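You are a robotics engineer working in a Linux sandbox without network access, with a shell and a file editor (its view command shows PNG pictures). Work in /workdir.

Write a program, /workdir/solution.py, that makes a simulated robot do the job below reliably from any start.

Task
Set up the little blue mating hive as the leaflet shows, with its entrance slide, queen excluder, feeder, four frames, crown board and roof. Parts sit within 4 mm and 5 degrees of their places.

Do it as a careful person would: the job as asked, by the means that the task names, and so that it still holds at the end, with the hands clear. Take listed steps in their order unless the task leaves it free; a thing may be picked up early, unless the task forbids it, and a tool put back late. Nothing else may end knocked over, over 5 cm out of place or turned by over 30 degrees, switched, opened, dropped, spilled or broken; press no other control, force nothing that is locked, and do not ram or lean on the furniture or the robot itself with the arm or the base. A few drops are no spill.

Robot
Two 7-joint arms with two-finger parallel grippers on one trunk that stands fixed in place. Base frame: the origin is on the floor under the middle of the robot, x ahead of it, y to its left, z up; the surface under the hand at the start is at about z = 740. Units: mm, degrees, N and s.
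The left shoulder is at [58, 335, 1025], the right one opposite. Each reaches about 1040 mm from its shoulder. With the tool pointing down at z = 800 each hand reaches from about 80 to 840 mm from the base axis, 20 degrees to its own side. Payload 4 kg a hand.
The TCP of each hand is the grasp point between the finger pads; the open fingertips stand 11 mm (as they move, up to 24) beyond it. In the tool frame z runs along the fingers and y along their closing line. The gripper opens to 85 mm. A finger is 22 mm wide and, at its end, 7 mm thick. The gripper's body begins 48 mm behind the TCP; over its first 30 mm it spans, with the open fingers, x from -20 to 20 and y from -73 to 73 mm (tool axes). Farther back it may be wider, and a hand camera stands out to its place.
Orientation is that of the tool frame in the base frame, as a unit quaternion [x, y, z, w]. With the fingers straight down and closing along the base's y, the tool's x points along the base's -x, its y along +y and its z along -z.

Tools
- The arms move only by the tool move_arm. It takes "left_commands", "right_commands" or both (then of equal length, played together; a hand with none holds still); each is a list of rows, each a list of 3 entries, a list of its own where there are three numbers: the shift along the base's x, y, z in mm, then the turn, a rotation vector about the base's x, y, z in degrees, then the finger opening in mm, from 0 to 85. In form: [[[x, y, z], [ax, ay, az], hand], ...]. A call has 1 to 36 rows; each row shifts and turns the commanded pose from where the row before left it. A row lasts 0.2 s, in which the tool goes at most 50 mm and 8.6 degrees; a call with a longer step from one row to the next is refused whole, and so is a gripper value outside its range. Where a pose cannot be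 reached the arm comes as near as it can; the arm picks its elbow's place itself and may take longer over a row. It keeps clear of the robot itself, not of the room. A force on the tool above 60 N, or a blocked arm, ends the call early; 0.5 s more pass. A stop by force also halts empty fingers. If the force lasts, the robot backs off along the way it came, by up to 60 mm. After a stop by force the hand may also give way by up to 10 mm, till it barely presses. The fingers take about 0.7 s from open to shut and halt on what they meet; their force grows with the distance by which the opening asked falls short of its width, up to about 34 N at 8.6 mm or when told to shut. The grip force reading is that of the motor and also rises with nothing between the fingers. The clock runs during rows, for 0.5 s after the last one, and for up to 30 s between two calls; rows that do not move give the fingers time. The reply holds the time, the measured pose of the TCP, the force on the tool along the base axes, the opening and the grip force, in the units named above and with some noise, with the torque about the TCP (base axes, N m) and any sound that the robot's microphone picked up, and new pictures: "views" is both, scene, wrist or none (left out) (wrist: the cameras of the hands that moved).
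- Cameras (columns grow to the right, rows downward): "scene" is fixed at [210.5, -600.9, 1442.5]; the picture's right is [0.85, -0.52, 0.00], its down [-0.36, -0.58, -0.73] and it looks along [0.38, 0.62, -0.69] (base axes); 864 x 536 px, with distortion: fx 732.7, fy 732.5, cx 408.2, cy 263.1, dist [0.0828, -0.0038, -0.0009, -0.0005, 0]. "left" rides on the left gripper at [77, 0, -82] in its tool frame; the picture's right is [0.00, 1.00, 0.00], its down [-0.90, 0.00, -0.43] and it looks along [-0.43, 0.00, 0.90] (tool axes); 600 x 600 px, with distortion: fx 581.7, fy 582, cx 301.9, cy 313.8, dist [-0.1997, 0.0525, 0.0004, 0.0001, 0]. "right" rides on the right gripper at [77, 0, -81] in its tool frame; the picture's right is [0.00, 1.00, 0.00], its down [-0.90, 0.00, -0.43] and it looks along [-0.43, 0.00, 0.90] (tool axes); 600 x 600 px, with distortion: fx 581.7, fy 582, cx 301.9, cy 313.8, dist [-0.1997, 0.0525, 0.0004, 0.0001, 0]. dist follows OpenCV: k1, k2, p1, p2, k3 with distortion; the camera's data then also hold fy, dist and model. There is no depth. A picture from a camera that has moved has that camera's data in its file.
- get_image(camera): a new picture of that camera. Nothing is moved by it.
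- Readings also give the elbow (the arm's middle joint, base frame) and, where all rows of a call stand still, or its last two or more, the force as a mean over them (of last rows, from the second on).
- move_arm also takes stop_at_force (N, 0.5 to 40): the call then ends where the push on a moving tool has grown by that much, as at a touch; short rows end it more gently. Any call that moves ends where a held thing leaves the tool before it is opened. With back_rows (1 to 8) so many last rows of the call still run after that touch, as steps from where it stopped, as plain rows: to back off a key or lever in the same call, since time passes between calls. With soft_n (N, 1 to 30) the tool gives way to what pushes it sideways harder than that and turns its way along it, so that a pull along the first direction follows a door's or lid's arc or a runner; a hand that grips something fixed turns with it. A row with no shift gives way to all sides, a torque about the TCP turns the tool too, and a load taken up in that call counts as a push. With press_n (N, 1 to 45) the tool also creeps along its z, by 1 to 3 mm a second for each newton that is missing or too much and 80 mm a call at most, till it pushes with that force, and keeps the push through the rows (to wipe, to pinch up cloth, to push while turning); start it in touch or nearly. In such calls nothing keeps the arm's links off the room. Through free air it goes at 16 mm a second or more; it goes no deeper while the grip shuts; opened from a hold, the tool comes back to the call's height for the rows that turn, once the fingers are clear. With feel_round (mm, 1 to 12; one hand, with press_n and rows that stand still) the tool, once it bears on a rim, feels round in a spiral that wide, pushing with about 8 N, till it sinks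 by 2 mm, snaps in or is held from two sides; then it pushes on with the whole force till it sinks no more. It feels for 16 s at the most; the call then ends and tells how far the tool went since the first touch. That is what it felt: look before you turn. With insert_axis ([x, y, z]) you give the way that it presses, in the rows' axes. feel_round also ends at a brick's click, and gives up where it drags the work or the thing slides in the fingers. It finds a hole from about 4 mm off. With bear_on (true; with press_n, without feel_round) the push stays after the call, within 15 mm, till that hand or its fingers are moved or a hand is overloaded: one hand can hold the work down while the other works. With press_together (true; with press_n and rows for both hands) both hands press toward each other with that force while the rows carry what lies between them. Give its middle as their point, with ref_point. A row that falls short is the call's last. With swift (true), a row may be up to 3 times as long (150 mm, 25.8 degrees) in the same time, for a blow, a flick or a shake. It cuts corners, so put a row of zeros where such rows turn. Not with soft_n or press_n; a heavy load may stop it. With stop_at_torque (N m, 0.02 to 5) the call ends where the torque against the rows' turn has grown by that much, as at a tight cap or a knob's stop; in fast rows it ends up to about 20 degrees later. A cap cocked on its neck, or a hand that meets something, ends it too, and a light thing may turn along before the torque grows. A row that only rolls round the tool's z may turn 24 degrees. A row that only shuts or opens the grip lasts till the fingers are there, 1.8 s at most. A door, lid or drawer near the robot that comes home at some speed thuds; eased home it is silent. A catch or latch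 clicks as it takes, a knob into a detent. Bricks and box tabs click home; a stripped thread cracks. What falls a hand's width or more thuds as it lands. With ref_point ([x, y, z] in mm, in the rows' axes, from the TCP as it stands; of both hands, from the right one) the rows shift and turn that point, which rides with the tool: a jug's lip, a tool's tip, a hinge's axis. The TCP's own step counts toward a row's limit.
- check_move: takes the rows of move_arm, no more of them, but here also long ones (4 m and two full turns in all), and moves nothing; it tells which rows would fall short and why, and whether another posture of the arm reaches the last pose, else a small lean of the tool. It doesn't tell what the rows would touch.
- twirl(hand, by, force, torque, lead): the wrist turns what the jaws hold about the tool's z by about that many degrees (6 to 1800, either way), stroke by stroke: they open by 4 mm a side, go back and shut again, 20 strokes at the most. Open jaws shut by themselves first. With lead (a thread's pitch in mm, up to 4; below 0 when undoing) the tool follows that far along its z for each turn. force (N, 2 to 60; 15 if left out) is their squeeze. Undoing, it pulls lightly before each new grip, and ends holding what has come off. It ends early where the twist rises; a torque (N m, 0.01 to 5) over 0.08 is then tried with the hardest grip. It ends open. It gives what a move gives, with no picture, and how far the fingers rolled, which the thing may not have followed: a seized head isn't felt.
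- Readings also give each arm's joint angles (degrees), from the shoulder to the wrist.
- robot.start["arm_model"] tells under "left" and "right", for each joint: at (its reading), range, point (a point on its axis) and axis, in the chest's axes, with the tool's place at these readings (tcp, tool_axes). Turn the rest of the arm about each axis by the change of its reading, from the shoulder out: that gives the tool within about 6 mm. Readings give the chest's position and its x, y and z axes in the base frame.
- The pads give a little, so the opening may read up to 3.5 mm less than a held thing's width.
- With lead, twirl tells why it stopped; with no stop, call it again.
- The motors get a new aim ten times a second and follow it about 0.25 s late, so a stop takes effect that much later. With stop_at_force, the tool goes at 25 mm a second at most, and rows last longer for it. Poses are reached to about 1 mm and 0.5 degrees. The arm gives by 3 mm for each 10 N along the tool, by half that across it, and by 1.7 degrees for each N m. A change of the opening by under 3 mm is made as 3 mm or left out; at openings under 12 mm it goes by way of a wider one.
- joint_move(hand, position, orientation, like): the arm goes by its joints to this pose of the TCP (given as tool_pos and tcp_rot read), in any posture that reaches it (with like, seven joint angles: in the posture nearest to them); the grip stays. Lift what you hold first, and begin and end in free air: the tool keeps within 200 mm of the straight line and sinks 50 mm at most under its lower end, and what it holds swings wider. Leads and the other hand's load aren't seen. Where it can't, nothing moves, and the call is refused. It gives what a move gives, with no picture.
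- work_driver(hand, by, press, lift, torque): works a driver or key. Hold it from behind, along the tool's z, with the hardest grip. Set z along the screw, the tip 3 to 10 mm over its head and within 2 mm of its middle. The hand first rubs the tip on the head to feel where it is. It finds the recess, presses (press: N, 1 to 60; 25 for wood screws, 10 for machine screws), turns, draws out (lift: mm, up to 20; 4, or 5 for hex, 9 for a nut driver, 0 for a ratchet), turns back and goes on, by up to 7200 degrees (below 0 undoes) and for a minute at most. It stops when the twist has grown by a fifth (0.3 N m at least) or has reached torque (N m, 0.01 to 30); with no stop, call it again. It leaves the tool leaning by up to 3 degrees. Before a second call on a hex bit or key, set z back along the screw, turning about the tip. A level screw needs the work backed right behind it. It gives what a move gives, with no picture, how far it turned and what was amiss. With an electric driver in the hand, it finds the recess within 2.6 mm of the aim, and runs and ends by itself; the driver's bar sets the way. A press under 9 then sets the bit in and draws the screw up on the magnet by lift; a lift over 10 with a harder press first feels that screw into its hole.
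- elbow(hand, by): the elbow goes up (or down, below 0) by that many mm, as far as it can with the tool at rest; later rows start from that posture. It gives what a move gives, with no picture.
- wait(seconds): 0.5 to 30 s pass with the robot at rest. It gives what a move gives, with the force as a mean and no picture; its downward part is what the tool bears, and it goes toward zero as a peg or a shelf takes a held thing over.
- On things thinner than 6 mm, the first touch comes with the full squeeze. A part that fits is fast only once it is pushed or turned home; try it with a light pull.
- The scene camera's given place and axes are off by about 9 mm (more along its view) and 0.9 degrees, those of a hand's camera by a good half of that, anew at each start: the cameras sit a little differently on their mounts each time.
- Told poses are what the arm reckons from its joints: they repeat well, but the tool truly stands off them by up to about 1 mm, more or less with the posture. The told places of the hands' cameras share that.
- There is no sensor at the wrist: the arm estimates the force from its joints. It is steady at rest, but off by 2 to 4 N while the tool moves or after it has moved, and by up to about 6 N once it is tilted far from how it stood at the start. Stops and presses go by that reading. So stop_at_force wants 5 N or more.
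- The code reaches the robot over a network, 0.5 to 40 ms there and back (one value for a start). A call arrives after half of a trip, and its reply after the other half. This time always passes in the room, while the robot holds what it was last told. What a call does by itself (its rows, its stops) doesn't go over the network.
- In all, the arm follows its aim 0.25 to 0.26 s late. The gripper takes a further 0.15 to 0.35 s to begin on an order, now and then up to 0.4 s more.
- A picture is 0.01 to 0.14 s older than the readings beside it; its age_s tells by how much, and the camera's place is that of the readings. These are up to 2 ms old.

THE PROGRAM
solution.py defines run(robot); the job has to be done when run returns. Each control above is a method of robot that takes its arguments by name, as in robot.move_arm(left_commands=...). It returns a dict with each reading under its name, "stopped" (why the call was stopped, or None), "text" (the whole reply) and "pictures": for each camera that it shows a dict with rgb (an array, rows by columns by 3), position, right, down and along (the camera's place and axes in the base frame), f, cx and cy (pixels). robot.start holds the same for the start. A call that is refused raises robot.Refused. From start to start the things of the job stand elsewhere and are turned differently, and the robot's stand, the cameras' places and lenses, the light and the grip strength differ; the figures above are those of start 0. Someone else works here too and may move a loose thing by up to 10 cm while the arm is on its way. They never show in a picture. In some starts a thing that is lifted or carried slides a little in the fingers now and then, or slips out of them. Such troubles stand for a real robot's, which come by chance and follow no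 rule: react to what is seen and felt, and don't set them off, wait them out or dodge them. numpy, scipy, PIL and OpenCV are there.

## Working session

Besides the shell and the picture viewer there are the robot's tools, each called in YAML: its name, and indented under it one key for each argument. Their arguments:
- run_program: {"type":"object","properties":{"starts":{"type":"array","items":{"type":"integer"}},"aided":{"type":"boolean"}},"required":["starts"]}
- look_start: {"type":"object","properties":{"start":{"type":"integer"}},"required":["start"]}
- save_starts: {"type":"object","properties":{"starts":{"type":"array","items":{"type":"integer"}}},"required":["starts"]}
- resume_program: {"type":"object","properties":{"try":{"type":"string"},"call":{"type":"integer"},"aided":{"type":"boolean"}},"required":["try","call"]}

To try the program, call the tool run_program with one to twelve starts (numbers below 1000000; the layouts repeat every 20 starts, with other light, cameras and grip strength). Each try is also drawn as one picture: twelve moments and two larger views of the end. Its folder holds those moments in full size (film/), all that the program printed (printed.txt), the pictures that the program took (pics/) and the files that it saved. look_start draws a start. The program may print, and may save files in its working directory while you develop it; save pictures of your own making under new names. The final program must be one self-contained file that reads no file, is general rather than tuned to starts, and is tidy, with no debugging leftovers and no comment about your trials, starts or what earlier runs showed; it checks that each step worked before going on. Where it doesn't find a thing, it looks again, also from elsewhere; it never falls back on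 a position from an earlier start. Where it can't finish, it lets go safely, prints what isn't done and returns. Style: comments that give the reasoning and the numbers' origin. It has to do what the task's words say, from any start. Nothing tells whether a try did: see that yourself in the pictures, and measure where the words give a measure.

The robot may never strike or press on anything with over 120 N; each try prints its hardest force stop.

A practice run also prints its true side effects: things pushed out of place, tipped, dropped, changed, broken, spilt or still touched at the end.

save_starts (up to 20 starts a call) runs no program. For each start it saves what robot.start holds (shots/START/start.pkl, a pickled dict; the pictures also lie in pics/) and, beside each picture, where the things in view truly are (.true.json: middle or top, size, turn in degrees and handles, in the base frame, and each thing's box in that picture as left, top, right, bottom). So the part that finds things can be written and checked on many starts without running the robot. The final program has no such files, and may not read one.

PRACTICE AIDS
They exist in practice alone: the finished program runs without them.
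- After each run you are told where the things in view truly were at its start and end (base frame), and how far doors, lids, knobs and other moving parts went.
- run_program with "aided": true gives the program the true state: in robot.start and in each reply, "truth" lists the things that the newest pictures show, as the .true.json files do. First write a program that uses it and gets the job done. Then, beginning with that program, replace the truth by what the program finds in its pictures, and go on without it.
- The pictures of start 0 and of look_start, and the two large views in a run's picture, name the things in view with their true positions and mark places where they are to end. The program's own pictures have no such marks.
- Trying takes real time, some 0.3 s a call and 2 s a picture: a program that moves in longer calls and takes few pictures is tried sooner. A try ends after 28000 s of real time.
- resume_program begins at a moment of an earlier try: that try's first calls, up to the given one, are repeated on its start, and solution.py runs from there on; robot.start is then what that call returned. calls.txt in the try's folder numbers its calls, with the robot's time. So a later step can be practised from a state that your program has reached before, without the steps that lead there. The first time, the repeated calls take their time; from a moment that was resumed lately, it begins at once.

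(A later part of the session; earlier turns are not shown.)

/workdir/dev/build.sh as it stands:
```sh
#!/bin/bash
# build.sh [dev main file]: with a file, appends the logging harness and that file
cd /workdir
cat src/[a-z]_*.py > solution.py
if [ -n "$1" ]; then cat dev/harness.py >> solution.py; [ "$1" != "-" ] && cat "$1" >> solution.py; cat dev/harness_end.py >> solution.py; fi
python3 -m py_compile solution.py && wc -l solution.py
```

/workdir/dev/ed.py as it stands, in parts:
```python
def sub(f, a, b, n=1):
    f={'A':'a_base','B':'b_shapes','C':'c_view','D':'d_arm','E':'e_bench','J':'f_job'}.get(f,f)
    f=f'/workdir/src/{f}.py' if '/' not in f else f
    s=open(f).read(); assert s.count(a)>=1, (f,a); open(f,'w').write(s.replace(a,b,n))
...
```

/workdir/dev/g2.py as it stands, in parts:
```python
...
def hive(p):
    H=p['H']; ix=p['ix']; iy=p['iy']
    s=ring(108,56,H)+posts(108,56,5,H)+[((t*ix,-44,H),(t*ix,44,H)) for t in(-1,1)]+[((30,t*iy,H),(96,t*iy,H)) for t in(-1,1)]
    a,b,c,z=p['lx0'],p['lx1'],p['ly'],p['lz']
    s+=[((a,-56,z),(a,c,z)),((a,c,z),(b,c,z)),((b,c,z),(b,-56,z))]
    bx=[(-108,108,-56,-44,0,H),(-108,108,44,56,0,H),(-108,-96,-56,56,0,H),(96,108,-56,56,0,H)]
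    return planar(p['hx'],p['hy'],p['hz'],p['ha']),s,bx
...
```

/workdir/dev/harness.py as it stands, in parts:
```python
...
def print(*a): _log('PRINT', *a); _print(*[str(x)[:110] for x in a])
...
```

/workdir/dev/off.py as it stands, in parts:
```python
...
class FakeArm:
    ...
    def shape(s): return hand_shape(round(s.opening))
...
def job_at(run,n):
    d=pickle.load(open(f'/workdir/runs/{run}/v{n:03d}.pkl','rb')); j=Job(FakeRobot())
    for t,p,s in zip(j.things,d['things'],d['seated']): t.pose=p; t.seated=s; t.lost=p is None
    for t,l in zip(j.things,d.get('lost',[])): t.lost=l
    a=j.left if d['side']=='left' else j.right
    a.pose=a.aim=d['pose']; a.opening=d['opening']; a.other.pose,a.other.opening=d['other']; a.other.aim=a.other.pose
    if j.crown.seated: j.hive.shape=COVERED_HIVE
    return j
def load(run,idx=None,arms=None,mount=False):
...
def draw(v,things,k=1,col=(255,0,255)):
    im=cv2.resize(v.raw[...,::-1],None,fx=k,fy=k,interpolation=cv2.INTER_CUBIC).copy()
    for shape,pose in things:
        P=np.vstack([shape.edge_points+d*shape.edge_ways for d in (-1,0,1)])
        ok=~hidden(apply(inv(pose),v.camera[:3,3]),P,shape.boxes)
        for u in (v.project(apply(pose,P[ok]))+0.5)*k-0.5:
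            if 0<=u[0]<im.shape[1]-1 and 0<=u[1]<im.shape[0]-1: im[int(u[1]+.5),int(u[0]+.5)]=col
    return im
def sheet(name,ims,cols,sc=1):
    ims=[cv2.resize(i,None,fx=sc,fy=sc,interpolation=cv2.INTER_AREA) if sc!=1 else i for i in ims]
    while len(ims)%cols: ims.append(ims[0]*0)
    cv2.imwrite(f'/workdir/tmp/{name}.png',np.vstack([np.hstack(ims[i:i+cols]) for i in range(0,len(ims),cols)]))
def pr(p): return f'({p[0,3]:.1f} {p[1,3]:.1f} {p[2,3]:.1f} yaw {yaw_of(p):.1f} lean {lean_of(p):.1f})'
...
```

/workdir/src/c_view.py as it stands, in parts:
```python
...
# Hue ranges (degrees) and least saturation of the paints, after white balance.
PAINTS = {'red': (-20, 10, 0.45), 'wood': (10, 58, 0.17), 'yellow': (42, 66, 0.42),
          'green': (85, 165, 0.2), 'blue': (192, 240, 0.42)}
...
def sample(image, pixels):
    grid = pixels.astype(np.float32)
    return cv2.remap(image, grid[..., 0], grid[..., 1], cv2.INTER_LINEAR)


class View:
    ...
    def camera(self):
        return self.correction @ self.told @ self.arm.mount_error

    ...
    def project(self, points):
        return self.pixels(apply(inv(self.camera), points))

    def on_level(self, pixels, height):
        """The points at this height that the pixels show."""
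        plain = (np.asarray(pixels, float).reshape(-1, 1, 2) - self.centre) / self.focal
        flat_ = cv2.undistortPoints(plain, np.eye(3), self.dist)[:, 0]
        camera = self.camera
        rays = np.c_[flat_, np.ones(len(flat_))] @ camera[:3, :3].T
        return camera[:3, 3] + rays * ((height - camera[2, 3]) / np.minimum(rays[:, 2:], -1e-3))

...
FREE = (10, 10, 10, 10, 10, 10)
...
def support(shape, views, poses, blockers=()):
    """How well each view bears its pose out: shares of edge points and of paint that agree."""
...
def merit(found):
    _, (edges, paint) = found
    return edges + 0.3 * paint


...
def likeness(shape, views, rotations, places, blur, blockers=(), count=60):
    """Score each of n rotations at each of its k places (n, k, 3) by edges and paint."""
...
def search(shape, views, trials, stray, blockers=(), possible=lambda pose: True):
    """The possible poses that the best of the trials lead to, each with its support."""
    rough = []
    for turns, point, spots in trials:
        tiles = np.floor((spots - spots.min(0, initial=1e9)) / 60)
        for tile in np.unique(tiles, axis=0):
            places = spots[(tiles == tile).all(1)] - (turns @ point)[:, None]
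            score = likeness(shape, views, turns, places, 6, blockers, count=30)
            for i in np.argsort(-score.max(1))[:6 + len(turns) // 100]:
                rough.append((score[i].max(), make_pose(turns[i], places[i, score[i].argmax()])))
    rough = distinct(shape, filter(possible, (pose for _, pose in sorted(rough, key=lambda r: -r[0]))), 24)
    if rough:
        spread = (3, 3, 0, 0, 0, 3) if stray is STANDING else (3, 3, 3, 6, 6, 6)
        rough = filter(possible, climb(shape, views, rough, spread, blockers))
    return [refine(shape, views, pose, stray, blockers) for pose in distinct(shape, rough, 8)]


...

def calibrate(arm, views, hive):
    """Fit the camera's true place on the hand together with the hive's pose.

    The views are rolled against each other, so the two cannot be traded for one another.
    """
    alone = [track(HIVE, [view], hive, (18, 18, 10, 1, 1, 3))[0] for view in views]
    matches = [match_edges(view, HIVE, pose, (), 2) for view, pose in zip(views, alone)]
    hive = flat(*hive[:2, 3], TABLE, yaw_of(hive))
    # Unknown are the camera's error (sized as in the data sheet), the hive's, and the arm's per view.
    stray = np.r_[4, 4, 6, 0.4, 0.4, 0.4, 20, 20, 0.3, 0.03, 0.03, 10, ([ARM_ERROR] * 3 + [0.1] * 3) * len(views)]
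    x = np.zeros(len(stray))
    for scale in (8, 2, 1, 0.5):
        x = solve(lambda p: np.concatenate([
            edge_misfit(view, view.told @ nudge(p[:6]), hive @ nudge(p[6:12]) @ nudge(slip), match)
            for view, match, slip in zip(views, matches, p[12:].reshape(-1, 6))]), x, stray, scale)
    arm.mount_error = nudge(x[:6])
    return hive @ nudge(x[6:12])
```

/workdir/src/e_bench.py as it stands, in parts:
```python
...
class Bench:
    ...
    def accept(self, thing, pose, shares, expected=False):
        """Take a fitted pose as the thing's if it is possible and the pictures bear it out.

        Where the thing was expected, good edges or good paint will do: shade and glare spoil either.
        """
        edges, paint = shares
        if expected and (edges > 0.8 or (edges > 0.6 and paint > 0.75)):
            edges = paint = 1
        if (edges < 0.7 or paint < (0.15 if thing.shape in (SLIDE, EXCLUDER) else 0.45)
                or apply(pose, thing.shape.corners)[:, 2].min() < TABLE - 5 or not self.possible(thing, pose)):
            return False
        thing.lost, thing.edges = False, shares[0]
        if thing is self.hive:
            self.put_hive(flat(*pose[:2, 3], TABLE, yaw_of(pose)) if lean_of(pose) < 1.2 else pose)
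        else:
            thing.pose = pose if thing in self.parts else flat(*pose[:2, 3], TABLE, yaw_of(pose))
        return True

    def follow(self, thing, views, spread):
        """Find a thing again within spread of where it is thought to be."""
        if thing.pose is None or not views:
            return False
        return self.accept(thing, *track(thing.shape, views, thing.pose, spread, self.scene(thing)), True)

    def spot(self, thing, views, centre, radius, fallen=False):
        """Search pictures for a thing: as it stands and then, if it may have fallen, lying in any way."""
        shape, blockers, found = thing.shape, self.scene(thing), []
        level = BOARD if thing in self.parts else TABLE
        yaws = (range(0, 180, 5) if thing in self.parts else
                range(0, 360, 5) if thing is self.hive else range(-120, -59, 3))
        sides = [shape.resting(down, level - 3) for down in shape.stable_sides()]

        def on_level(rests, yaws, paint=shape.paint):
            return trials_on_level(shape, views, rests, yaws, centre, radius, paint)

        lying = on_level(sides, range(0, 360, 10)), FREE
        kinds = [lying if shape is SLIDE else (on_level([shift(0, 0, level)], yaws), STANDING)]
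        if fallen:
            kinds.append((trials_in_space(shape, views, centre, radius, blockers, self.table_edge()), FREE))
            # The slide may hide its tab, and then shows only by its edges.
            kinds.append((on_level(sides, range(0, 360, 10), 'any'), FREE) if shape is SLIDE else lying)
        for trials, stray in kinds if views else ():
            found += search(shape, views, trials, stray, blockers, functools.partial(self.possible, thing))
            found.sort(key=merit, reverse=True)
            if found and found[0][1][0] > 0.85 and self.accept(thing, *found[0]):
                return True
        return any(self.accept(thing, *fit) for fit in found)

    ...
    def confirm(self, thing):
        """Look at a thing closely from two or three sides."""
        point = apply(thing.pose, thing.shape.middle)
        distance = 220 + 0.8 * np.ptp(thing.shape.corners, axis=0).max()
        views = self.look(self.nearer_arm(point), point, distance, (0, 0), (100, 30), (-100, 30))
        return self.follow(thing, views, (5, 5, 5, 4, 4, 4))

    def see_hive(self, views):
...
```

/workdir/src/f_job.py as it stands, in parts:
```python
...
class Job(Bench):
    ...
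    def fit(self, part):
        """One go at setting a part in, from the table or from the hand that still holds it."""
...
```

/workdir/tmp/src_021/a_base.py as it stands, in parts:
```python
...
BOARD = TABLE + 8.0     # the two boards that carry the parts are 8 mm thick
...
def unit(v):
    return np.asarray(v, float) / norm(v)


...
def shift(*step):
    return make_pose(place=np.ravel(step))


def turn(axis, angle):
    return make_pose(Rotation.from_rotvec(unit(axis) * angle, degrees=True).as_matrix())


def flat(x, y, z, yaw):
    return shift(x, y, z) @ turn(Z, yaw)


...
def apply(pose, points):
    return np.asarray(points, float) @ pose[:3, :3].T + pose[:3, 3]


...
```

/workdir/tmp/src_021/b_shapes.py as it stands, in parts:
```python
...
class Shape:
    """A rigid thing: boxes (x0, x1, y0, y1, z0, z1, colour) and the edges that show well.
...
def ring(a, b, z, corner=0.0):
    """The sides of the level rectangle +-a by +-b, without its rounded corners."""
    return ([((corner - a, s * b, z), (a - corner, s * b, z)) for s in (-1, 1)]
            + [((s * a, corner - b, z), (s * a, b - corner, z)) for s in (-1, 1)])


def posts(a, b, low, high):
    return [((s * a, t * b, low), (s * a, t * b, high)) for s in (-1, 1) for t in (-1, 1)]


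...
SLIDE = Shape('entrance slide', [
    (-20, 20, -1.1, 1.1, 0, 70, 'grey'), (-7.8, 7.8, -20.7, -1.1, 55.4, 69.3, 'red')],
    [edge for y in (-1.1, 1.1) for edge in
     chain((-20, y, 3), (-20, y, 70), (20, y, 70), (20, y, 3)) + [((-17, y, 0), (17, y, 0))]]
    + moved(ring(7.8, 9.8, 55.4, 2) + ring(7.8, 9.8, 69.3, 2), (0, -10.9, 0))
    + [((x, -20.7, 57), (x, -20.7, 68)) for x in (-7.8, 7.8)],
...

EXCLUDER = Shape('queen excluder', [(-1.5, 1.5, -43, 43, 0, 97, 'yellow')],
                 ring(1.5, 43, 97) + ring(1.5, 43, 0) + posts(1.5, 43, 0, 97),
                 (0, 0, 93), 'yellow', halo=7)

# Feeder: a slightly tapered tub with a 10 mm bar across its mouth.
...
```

```bash
cd /workdir/dev && cat ed.py && python3 - <<'E'
from ed import *
sub(B,"""EXCLUDER = Shape('queen excluder', [(-1.5, 1.5, -43, 43, 0, 97, 'yellow')],
                 ring(1.5, 43, 97) + ring(1.5, 43, 0) + posts(1.5, 43, 0, 97),
                 (0, 0, 93), 'yellow', halo=7)
""","""# Excluder: a solid border, wider at the top, round a field of slots.
EXCLUDER = Shape('queen excluder', [
    (-1.5, 1.5, -43, 43, 83, 97, 'yellow'), (-1.5, 1.5, -43, 43, 0, 8, 'yellow'),
    (-1.5, 1.5, -43, -36, 8, 83, 'yellow'), (-1.5, 1.5, 36, 43, 8, 83, 'yellow'),
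    (-1.5, 1.5, -36, 36, 8, 83, '')],
    ring(1.5, 43, 97) + ring(1.5, 43, 0) + posts(1.5, 43, 0, 97), (0, 0, 93), 'yellow', halo=7)
""")
sub(C,"'yellow': (42, 66, 0.42)","'yellow': (38, 66, 0.42)")
E
cat > t42x.py <<'E'
"""offline: spot on logged find-views (excluder only), with the ranked candidates"""
from off import *
import re
cases=[]
for run in sorted(glob.glob('/workdir/runs/021_*')):
    L=open(run+'/log.txt').read().split('\n'); pend=None
    for l in L:
        m=re.search(r'FORCED DROP (.*?) \(',l)
        if m: pend=m.group(1); state=0
        elif pend and l.endswith('find '+pend): state=1
        elif pend and state==1 and re.search(r' v\d+ ',l):
            cases.append((os.path.basename(run),pend,int(re.search(r' v(\d+) ',l).group(1)))); pend=None
cases=[c for c in cases if 'excl' in c[1]]
k,K=int(sys.argv[1]),int(sys.argv[2])
_s=search
for run,name,n in cases[k::K]:
    ns=[n-2,n-1,n]; vs,_=load(run,idx=ns,mount=True); views=[vs[i] for i in ns]
    j=job_at(run,n); th=[t for t in j.parts if t.lost and t.name==name][0]
    near=np.r_[apply(th.pose,th.shape.middle)[:2],BOARD+30]; t=time.time()
    T=pickle.load(open(f'/workdir/runs/{run}/v{n:03d}.pkl','rb'))['truth']; T=[x for c in (T.values() if isinstance(T,dict) else [T]) for x in (c['things'] if isinstance(c,dict) else c) if name.split()[-1] in x['name']]
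    out=[]
    def search(shape,views,trials,stray,bl,poss):
        r=_s(shape,views,trials,stray,bl,poss)
        for p,s in sorted(r,key=merit)[::-1][:4]:
            m=apply(p,shape.middle); lk=likeness(shape,views,p[None,:3,:3],p[None,None,:3,3],3,bl)[0,0]
            out.append(f"     {s[0]:.2f}/{s[1]:.2f} lk {lk:.2f} {m} z{p[:3,2].round(2).tolist()} err {min([round(norm(m-x['centre']),1) for x in T],default=None)}")
        out.append('     --'); return r
    import off; off.search=search
    ok=j.spot(th,views,near,200,True)
    m=apply(th.pose,th.shape.middle)
    print(run,name,n,ok,f'{th.edges:.2f}',m,'err',min([round(norm(m-x['centre']),1) for x in T],default=None),[(x['centre'],x['yaw'],x['tilt']) for x in T[:1]],f'{time.time()-t:.0f}s\n'+'\n'.join(out),flush=True)
E
(python3 t42x.py 0 2 > ../tmp/o0.txt 2>&1 & python3 t42x.py 1 2 > ../tmp/o1.txt 2>&1; wait); cat ../tmp/o0.txt ../tmp/o1.txt
```

```text
def sub(f, a, b, n=1):
    f={'A':'a_base','B':'b_shapes','C':'c_view','D':'d_arm','E':'e_bench','J':'f_job'}.get(f,f)
    f=f'/workdir/src/{f}.py' if '/' not in f else f
    s=open(f).read(); assert s.count(a)>=1, (f,a); open(f,'w').write(s.replace(a,b,n))
def cut(f, a, b, new):
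    """replace from the start of a up to (not including) b"""
    f={'A':'a_base','B':'b_shapes','C':'c_view','D':'d_arm','E':'e_bench','J':'f_job'}.get(f,f)
    f=f'/workdir/src/{f}.py' if '/' not in f else f
    s=open(f).read(); i=s.index(a); k=s.index(b,i+1) if b else len(s); open(f,'w').write(s[:i]+new+s[k:])
021_start13 queen excluder 35 True 0.87 [ 520.8 -123.3  792.7] err 52.2 [([515.0, -175.0, 796.0], -75.0, 9)] 15s
     0.86/0.13 lk 0.09 [ 522.1 -126.4  796.2] z[0.0, 0.0, 1.0] err 49.1
     0.58/0.46 lk 0.12 [ 514.6 -168.6  796.1] z[0.0, 0.0, 1.0] err 6.4
     0.54/0.16 lk -0.07 [ 558.7 -162.5  796.7] z[-0.0, 0.0, 1.0] err 45.4
     0.42/0.09 lk -0.29 [512.3 -96.9 796.4] z[-0.0, -0.0, 1.0] err 78.1
     --
     0.72/0.50 lk 0.17 [ 522.4 -165.9  801.1] z[-0.96, -0.27, -0.04] err 12.8
     0.79/0.20 lk -0.03 [ 527.4 -166.3  795.2] z[-0.01, -0.05, -1.0] err 15.2
     0.76/0.15 lk 0.09 [ 521.7 -133.3  802.4] z[-0.05, -0.03, -1.0] err 42.7
     0.62/0.43 lk 0.01 [ 518.1 -170.5  781.4] z[0.07, 0.01, -1.0] err 15.5
     --
     0.87/0.16 lk -0.04 [ 520.8 -123.3  792.7] z[0.01, 0.03, 1.0] err 52.2
     0.81/0.20 lk 0.09 [ 516.5 -170.4  794.6] z[0.05, -0.05, -1.0] err 5.0
     0.81/0.15 lk -0.04 [ 524.6 -168.9  795. ] z[0.02, -0.08, -1.0] err 11.5
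     0.80/0.02 lk 0.09 [ 440.  -145.5  740.3] z[0.98, -0.06, -0.17] err 97.9
     --
021_start16 queen excluder 44 True 0.73 [ 497.6 -215.   795.1] err 25.4 [([478.0, -200.0, 789.0], -90.0, 33)] 18s
     0.68/0.01 lk -0.01 [418.1  -3.8 796.5] z[-0.0, -0.0, 1.0] err 205.3
     0.64/0.06 lk 0.02 [414.6  -7.3 796.5] z[0.0, 0.0, 1.0] err 203.0
     0.55/0.32 lk -0.07 [ 488.3 -216.7  796.6] z[-0.0, -0.0, 1.0] err 21.0
     0.58/0.03 lk 0.05 [ 404.  -217.   796.1] z[-0.0, -0.0, 1.0] err 76.3
     --
     0.73/0.20 lk 0.07 [ 497.6 -215.   795.1] z[1.0, -0.0, -0.0] err 25.4
     0.66/0.42 lk 0.18 [ 484.3 -213.2  803.7] z[-1.0, -0.02, -0.02] err 20.7
     0.66/0.40 lk 0.01 [ 478.7 -208.7  793.9] z[-0.01, -0.41, 0.91] err 10.0
     0.63/0.43 lk 0.13 [ 501.2 -211.6  798.1] z[-0.01, 0.32, -0.95] err 27.5
     --
     0.62/0.51 lk 0.17 [ 484.7 -232.4  788.6] z[-1.0, -0.0, -0.01] err 33.1
     0.62/0.49 lk 0.14 [ 485.6 -231.   787.4] z[1.0, -0.02, 0.04] err 31.9
     0.61/0.44 lk 0.13 [ 485.6 -230.5  790.3] z[1.0, -0.02, 0.04] err 31.5
     0.60/0.42 lk 0.12 [ 494.5 -233.1  785.7] z[-1.0, 0.03, 0.01] err 37.2
     --
021_start3 queen excluder 32 True 0.92 [469.8 -31.9 796.7] err 15.2 [([475.0, -46.0, 799.0], -90.0, 16)] 6s
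     0.92/0.39 lk 0.21 [469.8 -31.9 796.7] z[0.0, 0.0, 1.0] err 15.2
     0.82/0.41 lk 0.22 [484.7 -31.8 796.5] z[0.0, -0.0, 1.0] err 17.4
     0.71/0.50 lk 0.05 [418.1  81.4 796.5] z[-0.0, -0.0, 1.0] err 139.6
     0.72/0.03 lk 0.04 [ 555.7 -267.3  796.5] z[-0.0, -0.0, 1.0] err 235.6
     --
021_start6 queen excluder 35 True 0.97 [ 399.4 -306.6  748.7] err 0.8 [([399.0, -306.0, 749.0], 95.0, 90)] 23s
     0.45/0.51 lk -0.12 [ 392.4 -297.3  796.6] z[-0.0, 0.0, 1.0] err 48.8
     0.40/0.47 lk -0.10 [ 392.9 -283.8  796.3] z[0.0, -0.0, 1.0] err 52.6
     0.41/0.42 lk -0.18 [ 430.2 -280.4  796.4] z[-0.0, -0.0, 1.0] err 62.3
     0.37/0.53 lk -0.19 [ 394.1 -319.9  796.5] z[-0.0, -0.0, 1.0] err 49.8
     --
     0.97/0.92 lk 0.80 [ 399.4 -306.6  748.7] z[-1.0, 0.02, 0.0] err 0.8
     0.97/0.92 lk 0.79 [ 399.4 -306.6  748.7] z[1.0, -0.02, -0.0] err 0.8
     0.77/0.76 lk 0.35 [ 403.1 -306.3  748.4] z[-0.9, 0.02, 0.44] err 4.1
     0.72/0.65 lk 0.41 [ 405.6 -299.4  753.8] z[0.91, -0.02, -0.42] err 10.5
     --
021_start15 queen excluder 35 True 0.97 [ 357.2 -226.5  748.5] err 3.4 [([355.0, -224.0, 749.0], -63.0, 90)] 19s
     0.52/0.23 lk -0.27 [ 358.3 -198.6  796.8] z[-0.0, -0.0, 1.0] err 54.3
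     0.56/0.01 lk 0.03 [ 368.5 -102.2  796. ] z[0.0, 0.0, 1.0] err 131.2
     0.54/0.01 lk -0.18 [ 350.4 -115.4  796.6] z[0.0, 0.0, 1.0] err 118.7
     0.53/0.01 lk 0.03 [ 329.5 -117.2  796.7] z[-0.0, -0.0, 1.0] err 119.7
     --
     0.97/0.50 lk 0.39 [ 357.2 -226.5  748.5] z[-0.97, -0.24, -0.0] err 3.4
     0.81/0.46 lk 0.37 [ 359.1 -227.4  754.7] z[0.97, 0.23, 0.05] err 7.8
     0.73/0.42 lk 0.22 [ 371.6 -246.7  749. ] z[0.04, -0.72, -0.69] err 28.1
     0.72/0.33 lk 0.32 [ 355.8 -222.3  740.9] z[0.87, 0.13, -0.48] err 8.3
     --
021_start18 queen excluder 35 True 0.97 [ 397.2 -285.8  748.1] err 1.9 [([396.0, -287.0, 749.0], 86.0, 90)] 24s
     0.61/0.00 lk -0.04 [ 462.  -163.8  796.3] z[0.0, 0.0, 1.0] err 147.6
     0.58/0.01 lk -0.09 [ 495.  -201.   795.9] z[0.01, -0.0, 1.0] err 139.3
     0.56/0.00 lk -0.16 [ 569.9 -260.9  796.4] z[-0.0, 0.0, 1.0] err 182.1
     0.41/0.45 lk -0.06 [ 412.9 -276.8  796.3] z[-0.0, -0.0, 1.0] err 51.3
     --
     0.97/0.69 lk 0.53 [ 397.2 -285.8  748.1] z[-1.0, 0.1, 0.01] err 1.9
     0.81/0.58 lk 0.44 [ 398.7 -288.2  755.5] z[0.99, -0.11, 0.05] err 7.2
     0.76/0.55 lk 0.33 [ 403.4 -288.5  755.7] z[0.9, -0.1, -0.42] err 10.1
     0.71/0.56 lk 0.40 [ 397.1 -285.8  747.1] z[0.78, -0.32, -0.54] err 2.5
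     --
021_start5 queen excluder 35 True 0.92 [ 497.  -130.8  746.1] err 22.3 [([498.0, -153.0, 747.0], -90.0, 90)] 30s
     0.89/0.07 lk 0.07 [515.3 -99.5 796.5] z[-0.0, 0.0, 1.0] err 74.9
     0.57/0.72 lk 0.36 [ 505.5 -157.6  796.5] z[0.0, -0.0, 1.0] err 50.3
     0.78/0.01 lk -0.02 [450.1   4.4 796.5] z[-0.0, -0.0, 1.0] err 171.8
     0.53/0.74 lk 0.26 [ 489.6 -151.   796.5] z[-0.0, -0.0, 1.0] err 50.3
     --
     0.76/0.88 lk 0.74 [ 497.3 -136.5  738. ] z[1.0, 0.02, -0.05] err 18.9
     0.67/0.91 lk 0.56 [ 499.1 -151.6  751.1] z[-1.0, -0.05, 0.01] err 4.4
     0.68/0.86 lk 0.60 [ 494.3 -143.5  736.8] z[0.04, 0.72, -0.7] err 14.4
     0.65/0.89 lk 0.53 [ 505.6 -148.7  751.1] z[-0.02, -0.41, -0.91] err 9.7
     --
     0.92/0.89 lk 0.55 [ 497.  -130.8  746.1] z[-1.0, -0.05, -0.01] err 22.3
     0.90/0.81 lk 0.60 [ 497.1 -133.7  746.2] z[1.0, 0.05, 0.0] err 19.4
     0.89/0.81 lk 0.57 [ 498.2 -153.   748.7] z[-1.0, -0.05, -0.0] err 1.7
     0.89/0.81 lk 0.55 [ 497.1 -133.6  746.3] z[-1.0, -0.05, -0.01] err 19.4
     --
021_start8 queen excluder 42 True 0.90 [785.7 -68.8 753.4] err 7.1 [([779.0, -69.0, 751.0], -179.0, 90)] 22s
     0.49/0.77 lk 0.13 [754.7 -64.7 796.3] z[0.0, 0.0, 1.0] err 51.6
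     0.48/0.61 lk -0.01 [743.2 -43.  796.7] z[0.0, -0.0, 1.0] err 63.6
     0.43/0.76 lk 0.22 [739.8 -78.8 796.6] z[0.0, -0.0, 1.0] err 60.9
     0.42/0.76 lk 0.16 [744.1 -79.5 796.4] z[-0.0, -0.0, 1.0] err 58.2
     --
     0.90/1.00 lk 0.61 [785.7 -68.8 753.4] z[0.01, -1.0, -0.0] err 7.1
     0.84/0.94 lk 0.55 [780.2 -68.1 744. ] z[-0.03, 1.0, 0.07] err 7.2
     0.72/0.87 lk 0.51 [781.6 -74.1 745.1] z[0.99, 0.04, -0.12] err 8.2
     0.62/0.87 lk 0.59 [752.3 -72.2 751.7] z[-0.48, -0.42, 0.77] err 26.9
     --Traceback (most recent call last):
  File "<stdin>", line 2, in <module>
NameError: name 'B' is not defined
```

```bash
cd /workdir/dev && echo "A,B,C,D,E,J='ABCDEJ'" >> ed.py && python3 - <<'E'
from ed import *
sub(B,"""EXCLUDER = Shape('queen excluder', [(-1.5, 1.5, -43, 43, 0, 97, 'yellow')],
                 ring(1.5, 43, 97) + ring(1.5, 43, 0) + posts(1.5, 43, 0, 97),
                 (0, 0, 93), 'yellow', halo=7)
""","""# Excluder: a solid border, wider at the top, round a field of slots.
EXCLUDER = Shape('queen excluder', [
    (-1.5, 1.5, -43, 43, 83, 97, 'yellow'), (-1.5, 1.5, -43, 43, 0, 8, 'yellow'),
    (-1.5, 1.5, -43, -36, 8, 83, 'yellow'), (-1.5, 1.5, 36, 43, 8, 83, 'yellow'),
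    (-1.5, 1.5, -36, 36, 8, 83, '')],
    ring(1.5, 43, 97) + ring(1.5, 43, 0) + posts(1.5, 43, 0, 97), (0, 0, 93), 'yellow', halo=7)
""")
sub(C,"'yellow': (42, 66, 0.42)","'yellow': (38, 66, 0.42)")
E
(python3 t42x.py 0 2 > ../tmp/o0.txt 2>&1 & python3 t42x.py 1 2 > ../tmp/o1.txt 2>&1; wait); cat ../tmp/o0.txt ../tmp/o1.txt
```

```text
021_start13 queen excluder 35 True 0.86 [ 522.1 -126.4  796.2] err 49.1 [([515.0, -175.0, 796.0], -75.0, 9)] 6s
     0.86/0.19 lk 0.15 [ 522.1 -126.4  796.2] z[0.0, 0.0, 1.0] err 49.1
     0.76/0.50 lk 0.08 [529.6 -27.3 796.5] z[0.0, 0.0, 1.0] err 148.5
     0.76/0.44 lk 0.19 [ 514.1 -167.7  795.8] z[-0.0, 0.0, 1.0] err 7.4
     0.59/0.35 lk 0.06 [ 524.4 -164.   796.5] z[-0.0, 0.0, 1.0] err 14.5
     --
021_start16 queen excluder 44 True 0.86 [ 478.  -192.5  775.7] err 15.3 [([478.0, -200.0, 789.0], -90.0, 33)] 19s
     0.59/0.66 lk 0.12 [ 478.3 -216.9  796.2] z[-0.0, -0.0, 1.0] err 18.4
     0.65/0.07 lk 0.02 [414.6 -10.1 796.5] z[0.0, 0.0, 1.0] err 200.3
     0.61/0.04 lk 0.03 [411.4  -9.8 796.4] z[0.0, 0.0, 1.0] err 201.7
     0.58/0.04 lk 0.06 [ 403.8 -216.9  796.1] z[0.0, -0.0, 1.0] err 76.4
     --
     0.86/0.85 lk 0.43 [ 478.  -192.5  775.7] z[-0.0, 0.59, -0.81] err 15.3
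     0.84/0.77 lk 0.59 [ 478.4 -203.   789. ] z[0.0, 0.5, -0.87] err 3.0
     0.82/0.61 lk 0.47 [ 484.1 -203.   794.1] z[1.0, -0.0, -0.0] err 8.5
     0.73/0.81 lk 0.45 [ 478.7 -209.9  786.1] z[-0.01, -0.36, 0.93] err 10.4
     --
021_start3 queen excluder 32 True 0.89 [473.7 -31.8 796.6] err 14.4 [([475.0, -46.0, 799.0], -90.0, 16)] 6s
     0.89/0.71 lk 0.33 [473.7 -31.8 796.6] z[0.0, 0.0, 1.0] err 14.4
     0.82/0.68 lk 0.30 [484.7 -31.8 796.5] z[0.0, -0.0, 1.0] err 17.4
     0.73/0.63 lk 0.32 [457.8 -31.9 796.7] z[-0.0, -0.0, 1.0] err 22.3
     0.72/0.23 lk 0.05 [ 555.4 -262.7  796.5] z[-0.0, -0.0, 1.0] err 231.2
     --
021_start6 queen excluder 35 True 0.97 [ 399.4 -306.6  748.7] err 0.8 [([399.0, -306.0, 749.0], 95.0, 90)] 23s
     0.67/0.01 lk -0.03 [ 453.2 -232.   796. ] z[0.0, -0.0, 1.0] err 103.1
     0.46/0.45 lk -0.14 [ 393.9 -293.5  797. ] z[-0.01, 0.0, 1.0] err 49.8
     0.55/0.01 lk 0.02 [ 452.1 -188.3  796. ] z[0.0, 0.0, 1.0] err 137.4
     0.38/0.38 lk -0.13 [ 429.2 -276.7  796.8] z[0.0, -0.0, 1.0] err 63.6
     --
     0.97/0.95 lk 0.63 [ 399.4 -306.6  748.7] z[-1.0, 0.02, 0.0] err 0.8
     0.97/0.94 lk 0.62 [ 399.4 -306.6  748.7] z[1.0, -0.02, -0.0] err 0.8
     0.80/0.63 lk 0.39 [ 396.  -292.9  746.6] z[0.2, -0.85, 0.49] err 13.7
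     0.68/0.63 lk 0.32 [ 404.3 -294.9  766. ] z[-0.99, -0.05, -0.12] err 21.0
     --
021_start15 queen excluder 35 True 0.97 [ 357.2 -226.5  748.5] err 3.4 [([355.0, -224.0, 749.0], -63.0, 90)] 23s
     0.83/0.14 lk 0.06 [518.8  53.4 796.5] z[0.0, 0.0, 1.0] err 325.7
     0.67/0.01 lk 0.10 [ 369.3 -101.1  796.2] z[-0.0, 0.0, 1.0] err 132.4
     0.59/0.02 lk 0.03 [417.2 -19.9 796.7] z[0.0, 0.0, 1.0] err 218.7
     0.58/0.02 lk 0.04 [525.1  37.2 796.6] z[-0.0, 0.0, 1.0] err 315.3
     --
     0.97/0.60 lk 0.45 [ 357.2 -226.5  748.5] z[-0.97, -0.24, -0.0] err 3.4
     0.76/0.39 lk 0.20 [ 362.3 -207.3  759.7] z[-0.3, 0.93, -0.23] err 21.1
     0.72/0.49 lk 0.30 [ 368.9 -240.2  751.9] z[-0.13, 0.9, 0.42] err 21.5
     0.71/0.41 lk 0.27 [ 358.  -216.4  760.6] z[0.95, 0.29, 0.09] err 14.2
     --
021_start18 queen excluder 35 True 0.97 [ 397.2 -285.8  748. ] err 2.0 [([396.0, -287.0, 749.0], 86.0, 90)] 25s
     0.73/0.00 lk -0.03 [ 495.1 -210.6  795.8] z[0.01, -0.0, 1.0] err 133.6
     0.51/0.25 lk -0.05 [ 446.2 -254.5  796.5] z[0.0, 0.0, 1.0] err 76.4
     0.57/0.01 lk -0.03 [ 461.5 -163.5  796.4] z[0.0, 0.0, 1.0] err 147.6
     0.50/0.22 lk -0.09 [ 562.1 -357.3  796.5] z[0.0, -0.0, 1.0] err 186.5
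     --
     0.97/0.56 lk 0.39 [ 397.2 -285.8  748. ] z[1.0, -0.1, -0.02] err 2.0
     0.80/0.52 lk 0.44 [ 399.1 -284.6  755.3] z[-1.0, 0.09, -0.04] err 7.4
     0.75/0.40 lk 0.30 [ 400.  -277.   746.2] z[0.86, -0.15, -0.49] err 11.1
     0.69/0.55 lk 0.24 [ 392.6 -308.8  750.1] z[0.32, 0.7, 0.64] err 22.1
     --
021_start5 queen excluder 35 True 0.97 [ 498.2 -153.2  748.1] err 1.2 [([498.0, -153.0, 747.0], -90.0, 90)] 39s
     0.60/0.69 lk 0.21 [ 505.9 -164.5  796.3] z[0.0, 0.0, 1.0] err 51.2
     0.73/0.02 lk 0.05 [449.2  13.9 796.6] z[0.0, 0.0, 1.0] err 180.9
     0.68/0.07 lk 0.07 [450.5 -56.6 796.5] z[0.0, 0.0, 1.0] err 118.3
     0.50/0.62 lk -0.01 [ 502.3 -115.3  796.5] z[0.0, -0.0, 1.0] err 62.3
     --
     0.72/0.95 lk 0.55 [ 497.7 -139.3  737.2] z[1.0, 0.05, 0.0] err 16.9
     0.71/0.92 lk 0.35 [ 499.  -167.5  747.6] z[-1.0, -0.05, -0.05] err 14.5
     0.65/0.91 lk 0.45 [ 496.  -163.1  739.2] z[0.09, 0.36, -0.93] err 12.9
     0.62/0.94 lk 0.43 [ 494.1 -148.5  737.9] z[0.84, 0.46, 0.28] err 10.9
     --
     0.97/0.97 lk 0.58 [ 498.2 -153.2  748.1] z[-1.0, -0.05, 0.0] err 1.2
     0.92/0.95 lk 0.44 [ 496.8 -127.2  745.8] z[1.0, 0.05, 0.0] err 25.8
     0.92/0.93 lk 0.41 [ 497.  -130.8  745.7] z[1.0, 0.05, 0.0] err 22.2
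     0.84/0.93 lk 0.38 [ 496.7 -126.6  745.2] z[-1.0, -0.05, -0.01] err 26.5
     --
021_start8 queen excluder 42 True 0.97 [778.6 -68.8 752.2] err 1.3 [([779.0, -69.0, 751.0], -179.0, 90)] 26s
     0.77/0.02 lk 0.05 [561.9  51.  796.5] z[-0.0, -0.0, 1.0] err 252.2
     0.73/0.02 lk 0.02 [565.9  49.1 796.4] z[-0.0, -0.0, 1.0] err 247.8
     0.44/0.67 lk 0.05 [744.3 -79.4 796.4] z[-0.0, -0.0, 1.0] err 58.1
     0.41/0.70 lk -0.01 [742.3 -68.7 796.6] z[-0.0, -0.0, 1.0] err 58.5
     --
     0.97/0.93 lk 0.50 [778.6 -68.8 752.2] z[0.01, -1.0, 0.01] err 1.3
     0.97/0.93 lk 0.44 [778.6 -68.8 751.9] z[-0.01, 1.0, -0.0] err 1.0
     0.64/0.89 lk 0.36 [753.6 -70.8 748.9] z[0.48, 0.42, -0.77] err 25.6
     0.63/0.87 lk 0.41 [764.8 -66.5 734.8] z[-0.48, -0.36, 0.8] err 21.8
     --
```

```bash
cd /workdir/dev && python3 - <<'E'
from ed import *
sub(C,'''def calibrate(arm''','''def right_way_up(views, pose):
    """The excluder's pose or its flip. Its outline is the same either way up, but 11 mm from its
    foot there are slots, and 11 mm from its top there are none. If neither shows, it is upright."""
    rows = [[(0, y, z) for y in range(-34, 35)] for z in (11, 86)]
    upright = 6 * pose[2, 2]
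    for view in views:
        if abs(unit(apply(inv(pose), view.camera[:3, 3]) - EXCLUDER.middle)[0]) > 0.5:
            yellow = sample(view.paints['yellow'].astype(np.float32), view.project(apply(pose, rows))) > 0.5
            upright += np.diff(yellow).sum(1) @ (1, -1)
    return pose if upright >= 0 else pose @ shift(0, 0, 97) @ turn(X, 180)


def calibrate(arm''')
sub(C,'''    """The possible poses that the best of the trials lead to, each with its support."""''','''    """The possible poses that the best of the trials lead to, each with its support."""''')
sub(E,"paint < (0.15 if thing.shape in (SLIDE, EXCLUDER) else 0.45)","paint < {SLIDE: 0.15, EXCLUDER: 0.3}.get(thing.shape, 0.45)")
sub(E,'''        lying = on_level(sides, range(0, 360, 10)), FREE
''','''        def worth(fit):
            # Of two fits the one that shows more is better: little evidence agrees by chance.
            pose = fit[0]
            return merit(fit) + likeness(shape, views, pose[None, :3, :3], pose[None, None, :3, 3], 3, blockers)[0, 0] / 2

        lying = on_level(sides, range(0, 360, 10)), FREE
''')
sub(E,'''            found.sort(key=merit, reverse=True)
            if found and found[0][1][0] > 0.85 and self.accept(thing, *found[0]):''','''            found.sort(key=worth, reverse=True)
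            if found and found[0][1][0] > 0.93 and self.accept(thing, *found[0]):''')
sub(E,'''        return self.follow(thing, views, (5, 5, 5, 4, 4, 4))
''','''        found = self.follow(thing, views, (5, 5, 5, 4, 4, 4))
        if found and thing is self.excluder:
            thing.pose = right_way_up(views, thing.pose)
        return found
''')
E
sed -i "s/    m=apply(th.pose,th.shape.middle)\n    print/XX/" t42x.py
python3 - <<'E'
s=open('/workdir/dev/t42x.py').read()
s=s.replace("    m=apply(th.pose,th.shape.middle)\n    print(","    m=apply(th.pose,th.shape.middle); out.append(f'   z {right_way_up(views,th.pose)[:3,2].round(2).tolist()} / {right_way_up(views,th.pose@shift(0,0,97)@turn(X,180))[:3,2].round(2).tolist()}')\n    print(")
open('/workdir/dev/t42x.py','w').write(s)
E
(python3 t42x.py 0 2 > ../tmp/o0.txt 2>&1 & python3 t42x.py 1 2 > ../tmp/o1.txt 2>&1; wait); grep -E "^021|^   z" ../tmp/o0.txt ../tmp/o1.txt -h;  grep -A16 -E "start13|start3 " ../tmp/o0.txt
```

```text
021_start13 queen excluder 35 True 0.89 [ 516.2 -173.6  797.3] err 2.2 [([515.0, -175.0, 796.0], -75.0, 9)] 21s
   z [-0.04, 0.14, 0.99] / [-0.04, 0.14, 0.99]
021_start16 queen excluder 44 True 0.84 [ 478.4 -203.   789. ] err 3.0 [([478.0, -200.0, 789.0], -90.0, 33)] 28s
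   z [-0.0, -0.5, 0.87] / [-0.0, -0.5, 0.87]
021_start3 queen excluder 32 True 0.89 [473.7 -31.8 796.6] err 14.4 [([475.0, -46.0, 799.0], -90.0, 16)] 23s
   z [0.0, 0.0, 1.0] / [0.0, 0.0, 1.0]
021_start6 queen excluder 35 True 0.97 [ 399.4 -306.6  748.7] err 0.8 [([399.0, -306.0, 749.0], 95.0, 90)] 22s
   z [-1.0, 0.02, 0.0] / [-1.0, 0.02, 0.0]
021_start15 queen excluder 35 True 0.97 [ 357.2 -226.5  748.5] err 3.4 [([355.0, -224.0, 749.0], -63.0, 90)] 21s
   z [-0.97, -0.24, -0.0] / [-0.97, -0.24, -0.0]
021_start18 queen excluder 35 True 0.97 [ 397.2 -285.8  748. ] err 2.0 [([396.0, -287.0, 749.0], 86.0, 90)] 25s
   z [-1.0, 0.1, 0.02] / [-1.0, 0.1, 0.02]
021_start5 queen excluder 35 True 0.97 [ 498.2 -153.2  748.1] err 1.2 [([498.0, -153.0, 747.0], -90.0, 90)] 37s
   z [-1.0, -0.05, 0.0] / [-1.0, -0.05, 0.0]
021_start8 queen excluder 42 True 0.97 [778.6 -68.8 752.2] err 1.3 [([779.0, -69.0, 751.0], -179.0, 90)] 23s
   z [0.01, -1.0, 0.01] / [0.01, -1.0, 0.01]
021_start13 queen excluder 35 True 0.89 [ 516.2 -173.6  797.3] err 2.2 [([515.0, -175.0, 796.0], -75.0, 9)] 21s
     0.86/0.19 lk 0.15 [ 522.1 -126.4  796.2] z[0.0, 0.0, 1.0] err 49.1
     0.76/0.50 lk 0.08 [529.6 -27.3 796.5] z[0.0, 0.0, 1.0] err 148.5
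     0.76/0.44 lk 0.19 [ 514.1 -167.7  795.8] z[-0.0, 0.0, 1.0] err 7.4
     0.59/0.35 lk 0.06 [ 524.4 -164.   796.5] z[-0.0, 0.0, 1.0] err 14.5
     --
     0.89/0.42 lk 0.38 [ 516.2 -173.6  797.3] z[-0.04, 0.14, 0.99] err 2.2
     0.81/0.37 lk 0.20 [ 524.4 -168.2  795. ] z[0.02, -0.07, -1.0] err 11.7
     0.64/0.18 lk 0.03 [ 525.3 -163.   764.3] z[0.84, -0.1, -0.53] err 35.4
     0.64/0.16 lk 0.01 [ 509.2 -137.7  805.4] z[-0.26, 0.96, -0.11] err 38.9
     --
     0.87/0.56 lk 0.22 [ 516.5 -167.7  794.8] z[-0.05, 0.0, 1.0] err 7.5
     0.87/0.44 lk 0.36 [ 515.9 -173.9  797.5] z[-0.05, 0.17, 0.98] err 2.1
     0.81/0.41 lk 0.28 [ 521.9 -172.8  801. ] z[-0.96, -0.27, -0.01] err 8.8
     0.77/0.50 lk 0.28 [ 518.5 -167.   794.9] z[0.01, -0.01, -1.0] err 8.9
     --
   z [-0.04, 0.14, 0.99] / [-0.04, 0.14, 0.99]
--
021_start3 queen excluder 32 True 0.89 [473.7 -31.8 796.6] err 14.4 [([475.0, -46.0, 799.0], -90.0, 16)] 23s
     0.89/0.71 lk 0.33 [473.7 -31.8 796.6] z[0.0, 0.0, 1.0] err 14.4
     0.82/0.68 lk 0.30 [484.7 -31.8 796.5] z[0.0, -0.0, 1.0] err 17.4
     0.73/0.63 lk 0.32 [457.8 -31.9 796.7] z[-0.0, -0.0, 1.0] err 22.3
     0.72/0.23 lk 0.05 [ 555.4 -262.7  796.5] z[-0.0, -0.0, 1.0] err 231.2
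     --
     0.84/0.63 lk 0.28 [464.4 -43.1 803.8] z[-1.0, -0.01, 0.0] err 12.0
     0.84/0.57 lk 0.33 [478.4 -38.7 802.7] z[1.0, 0.0, -0.01] err 8.9
     0.76/0.42 lk 0.26 [487.2 -43.6 801.7] z[-1.0, 0.02, 0.08] err 12.7
     0.69/0.62 lk 0.27 [477.4 -44.5 799.2] z[-0.1, 0.26, 0.96] err 2.8
     --
     0.87/0.72 lk 0.32 [480.4 -31.3 796.6] z[0.0, -0.01, 1.0] err 15.8
     0.86/0.72 lk 0.33 [480.5 -31.7 796.6] z[0.0, -0.0, 1.0] err 15.5
     0.91/0.47 lk 0.31 [473.7 -29.  796.8] z[-0.0, 0.06, -1.0] err 17.1
     0.76/0.62 lk 0.33 [458.  -31.5 797. ] z[-0.01, -0.01, 1.0] err 22.5
     --
   z [0.0, 0.0, 1.0] / [0.0, 0.0, 1.0]
```

```bash
cd /workdir/dev && cat > t43.py <<'E'
from off import *
ims=[]
for run,n in (('021_start3',32),):
    ns=[n-2,n-1,n]; vs,_=load(run,idx=ns,mount=True); views=[vs[i] for i in ns]
    j=job_at(run,n); th=j.excluder; print(pr(j.hive.pose), j.hive.lost)
    th.pose=flat(473.7,-31.8,748,-90)
    for v in views:
        c=np.clip(v.project(apply(th.pose,th.shape.middle)).astype(int),150,450); im=draw(v,[(th.shape,th.pose)],k=2)
        ims.append(cv2.resize(im[2*c[1]-300:2*c[1]+300,2*c[0]-300:2*c[0]+300],(500,500),interpolation=cv2.INTER_AREA))
sheet('a',ims,3)
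E
python3 t43.py
```

```text
(472.2 14.0 740.0 yaw -89.6 lean 0.0) False
```

View /workdir/tmp/a.png

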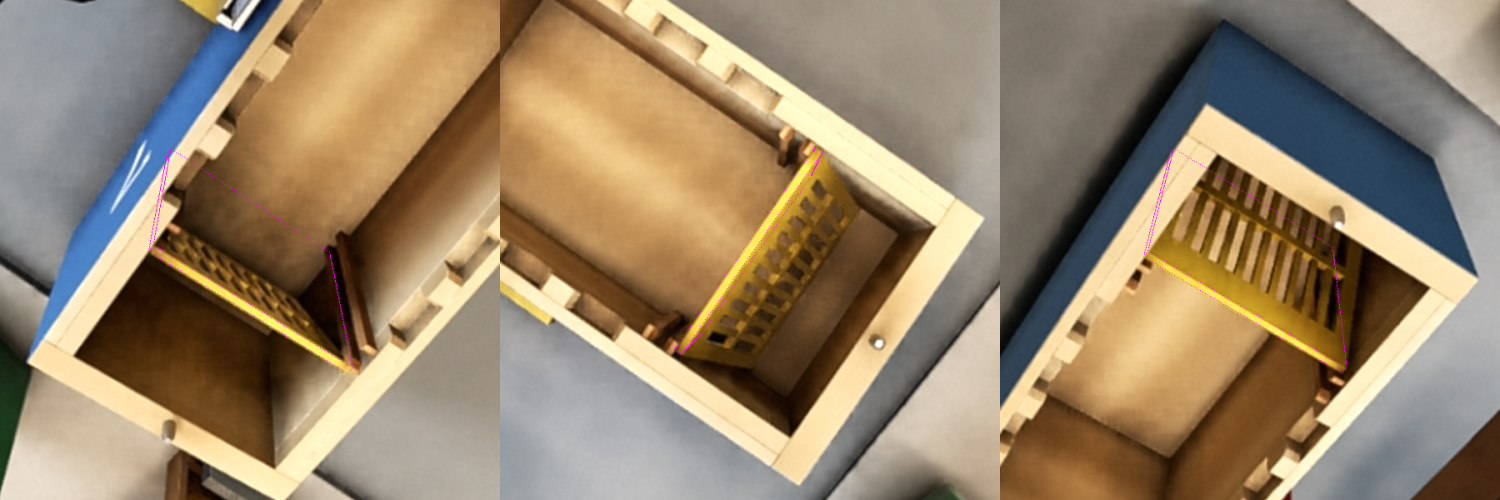

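```bash
cd /workdir && dev/build.sh - && python3 -m pyflakes solution.py 2>/dev/null | head
```

```text
2049 solution.py
```

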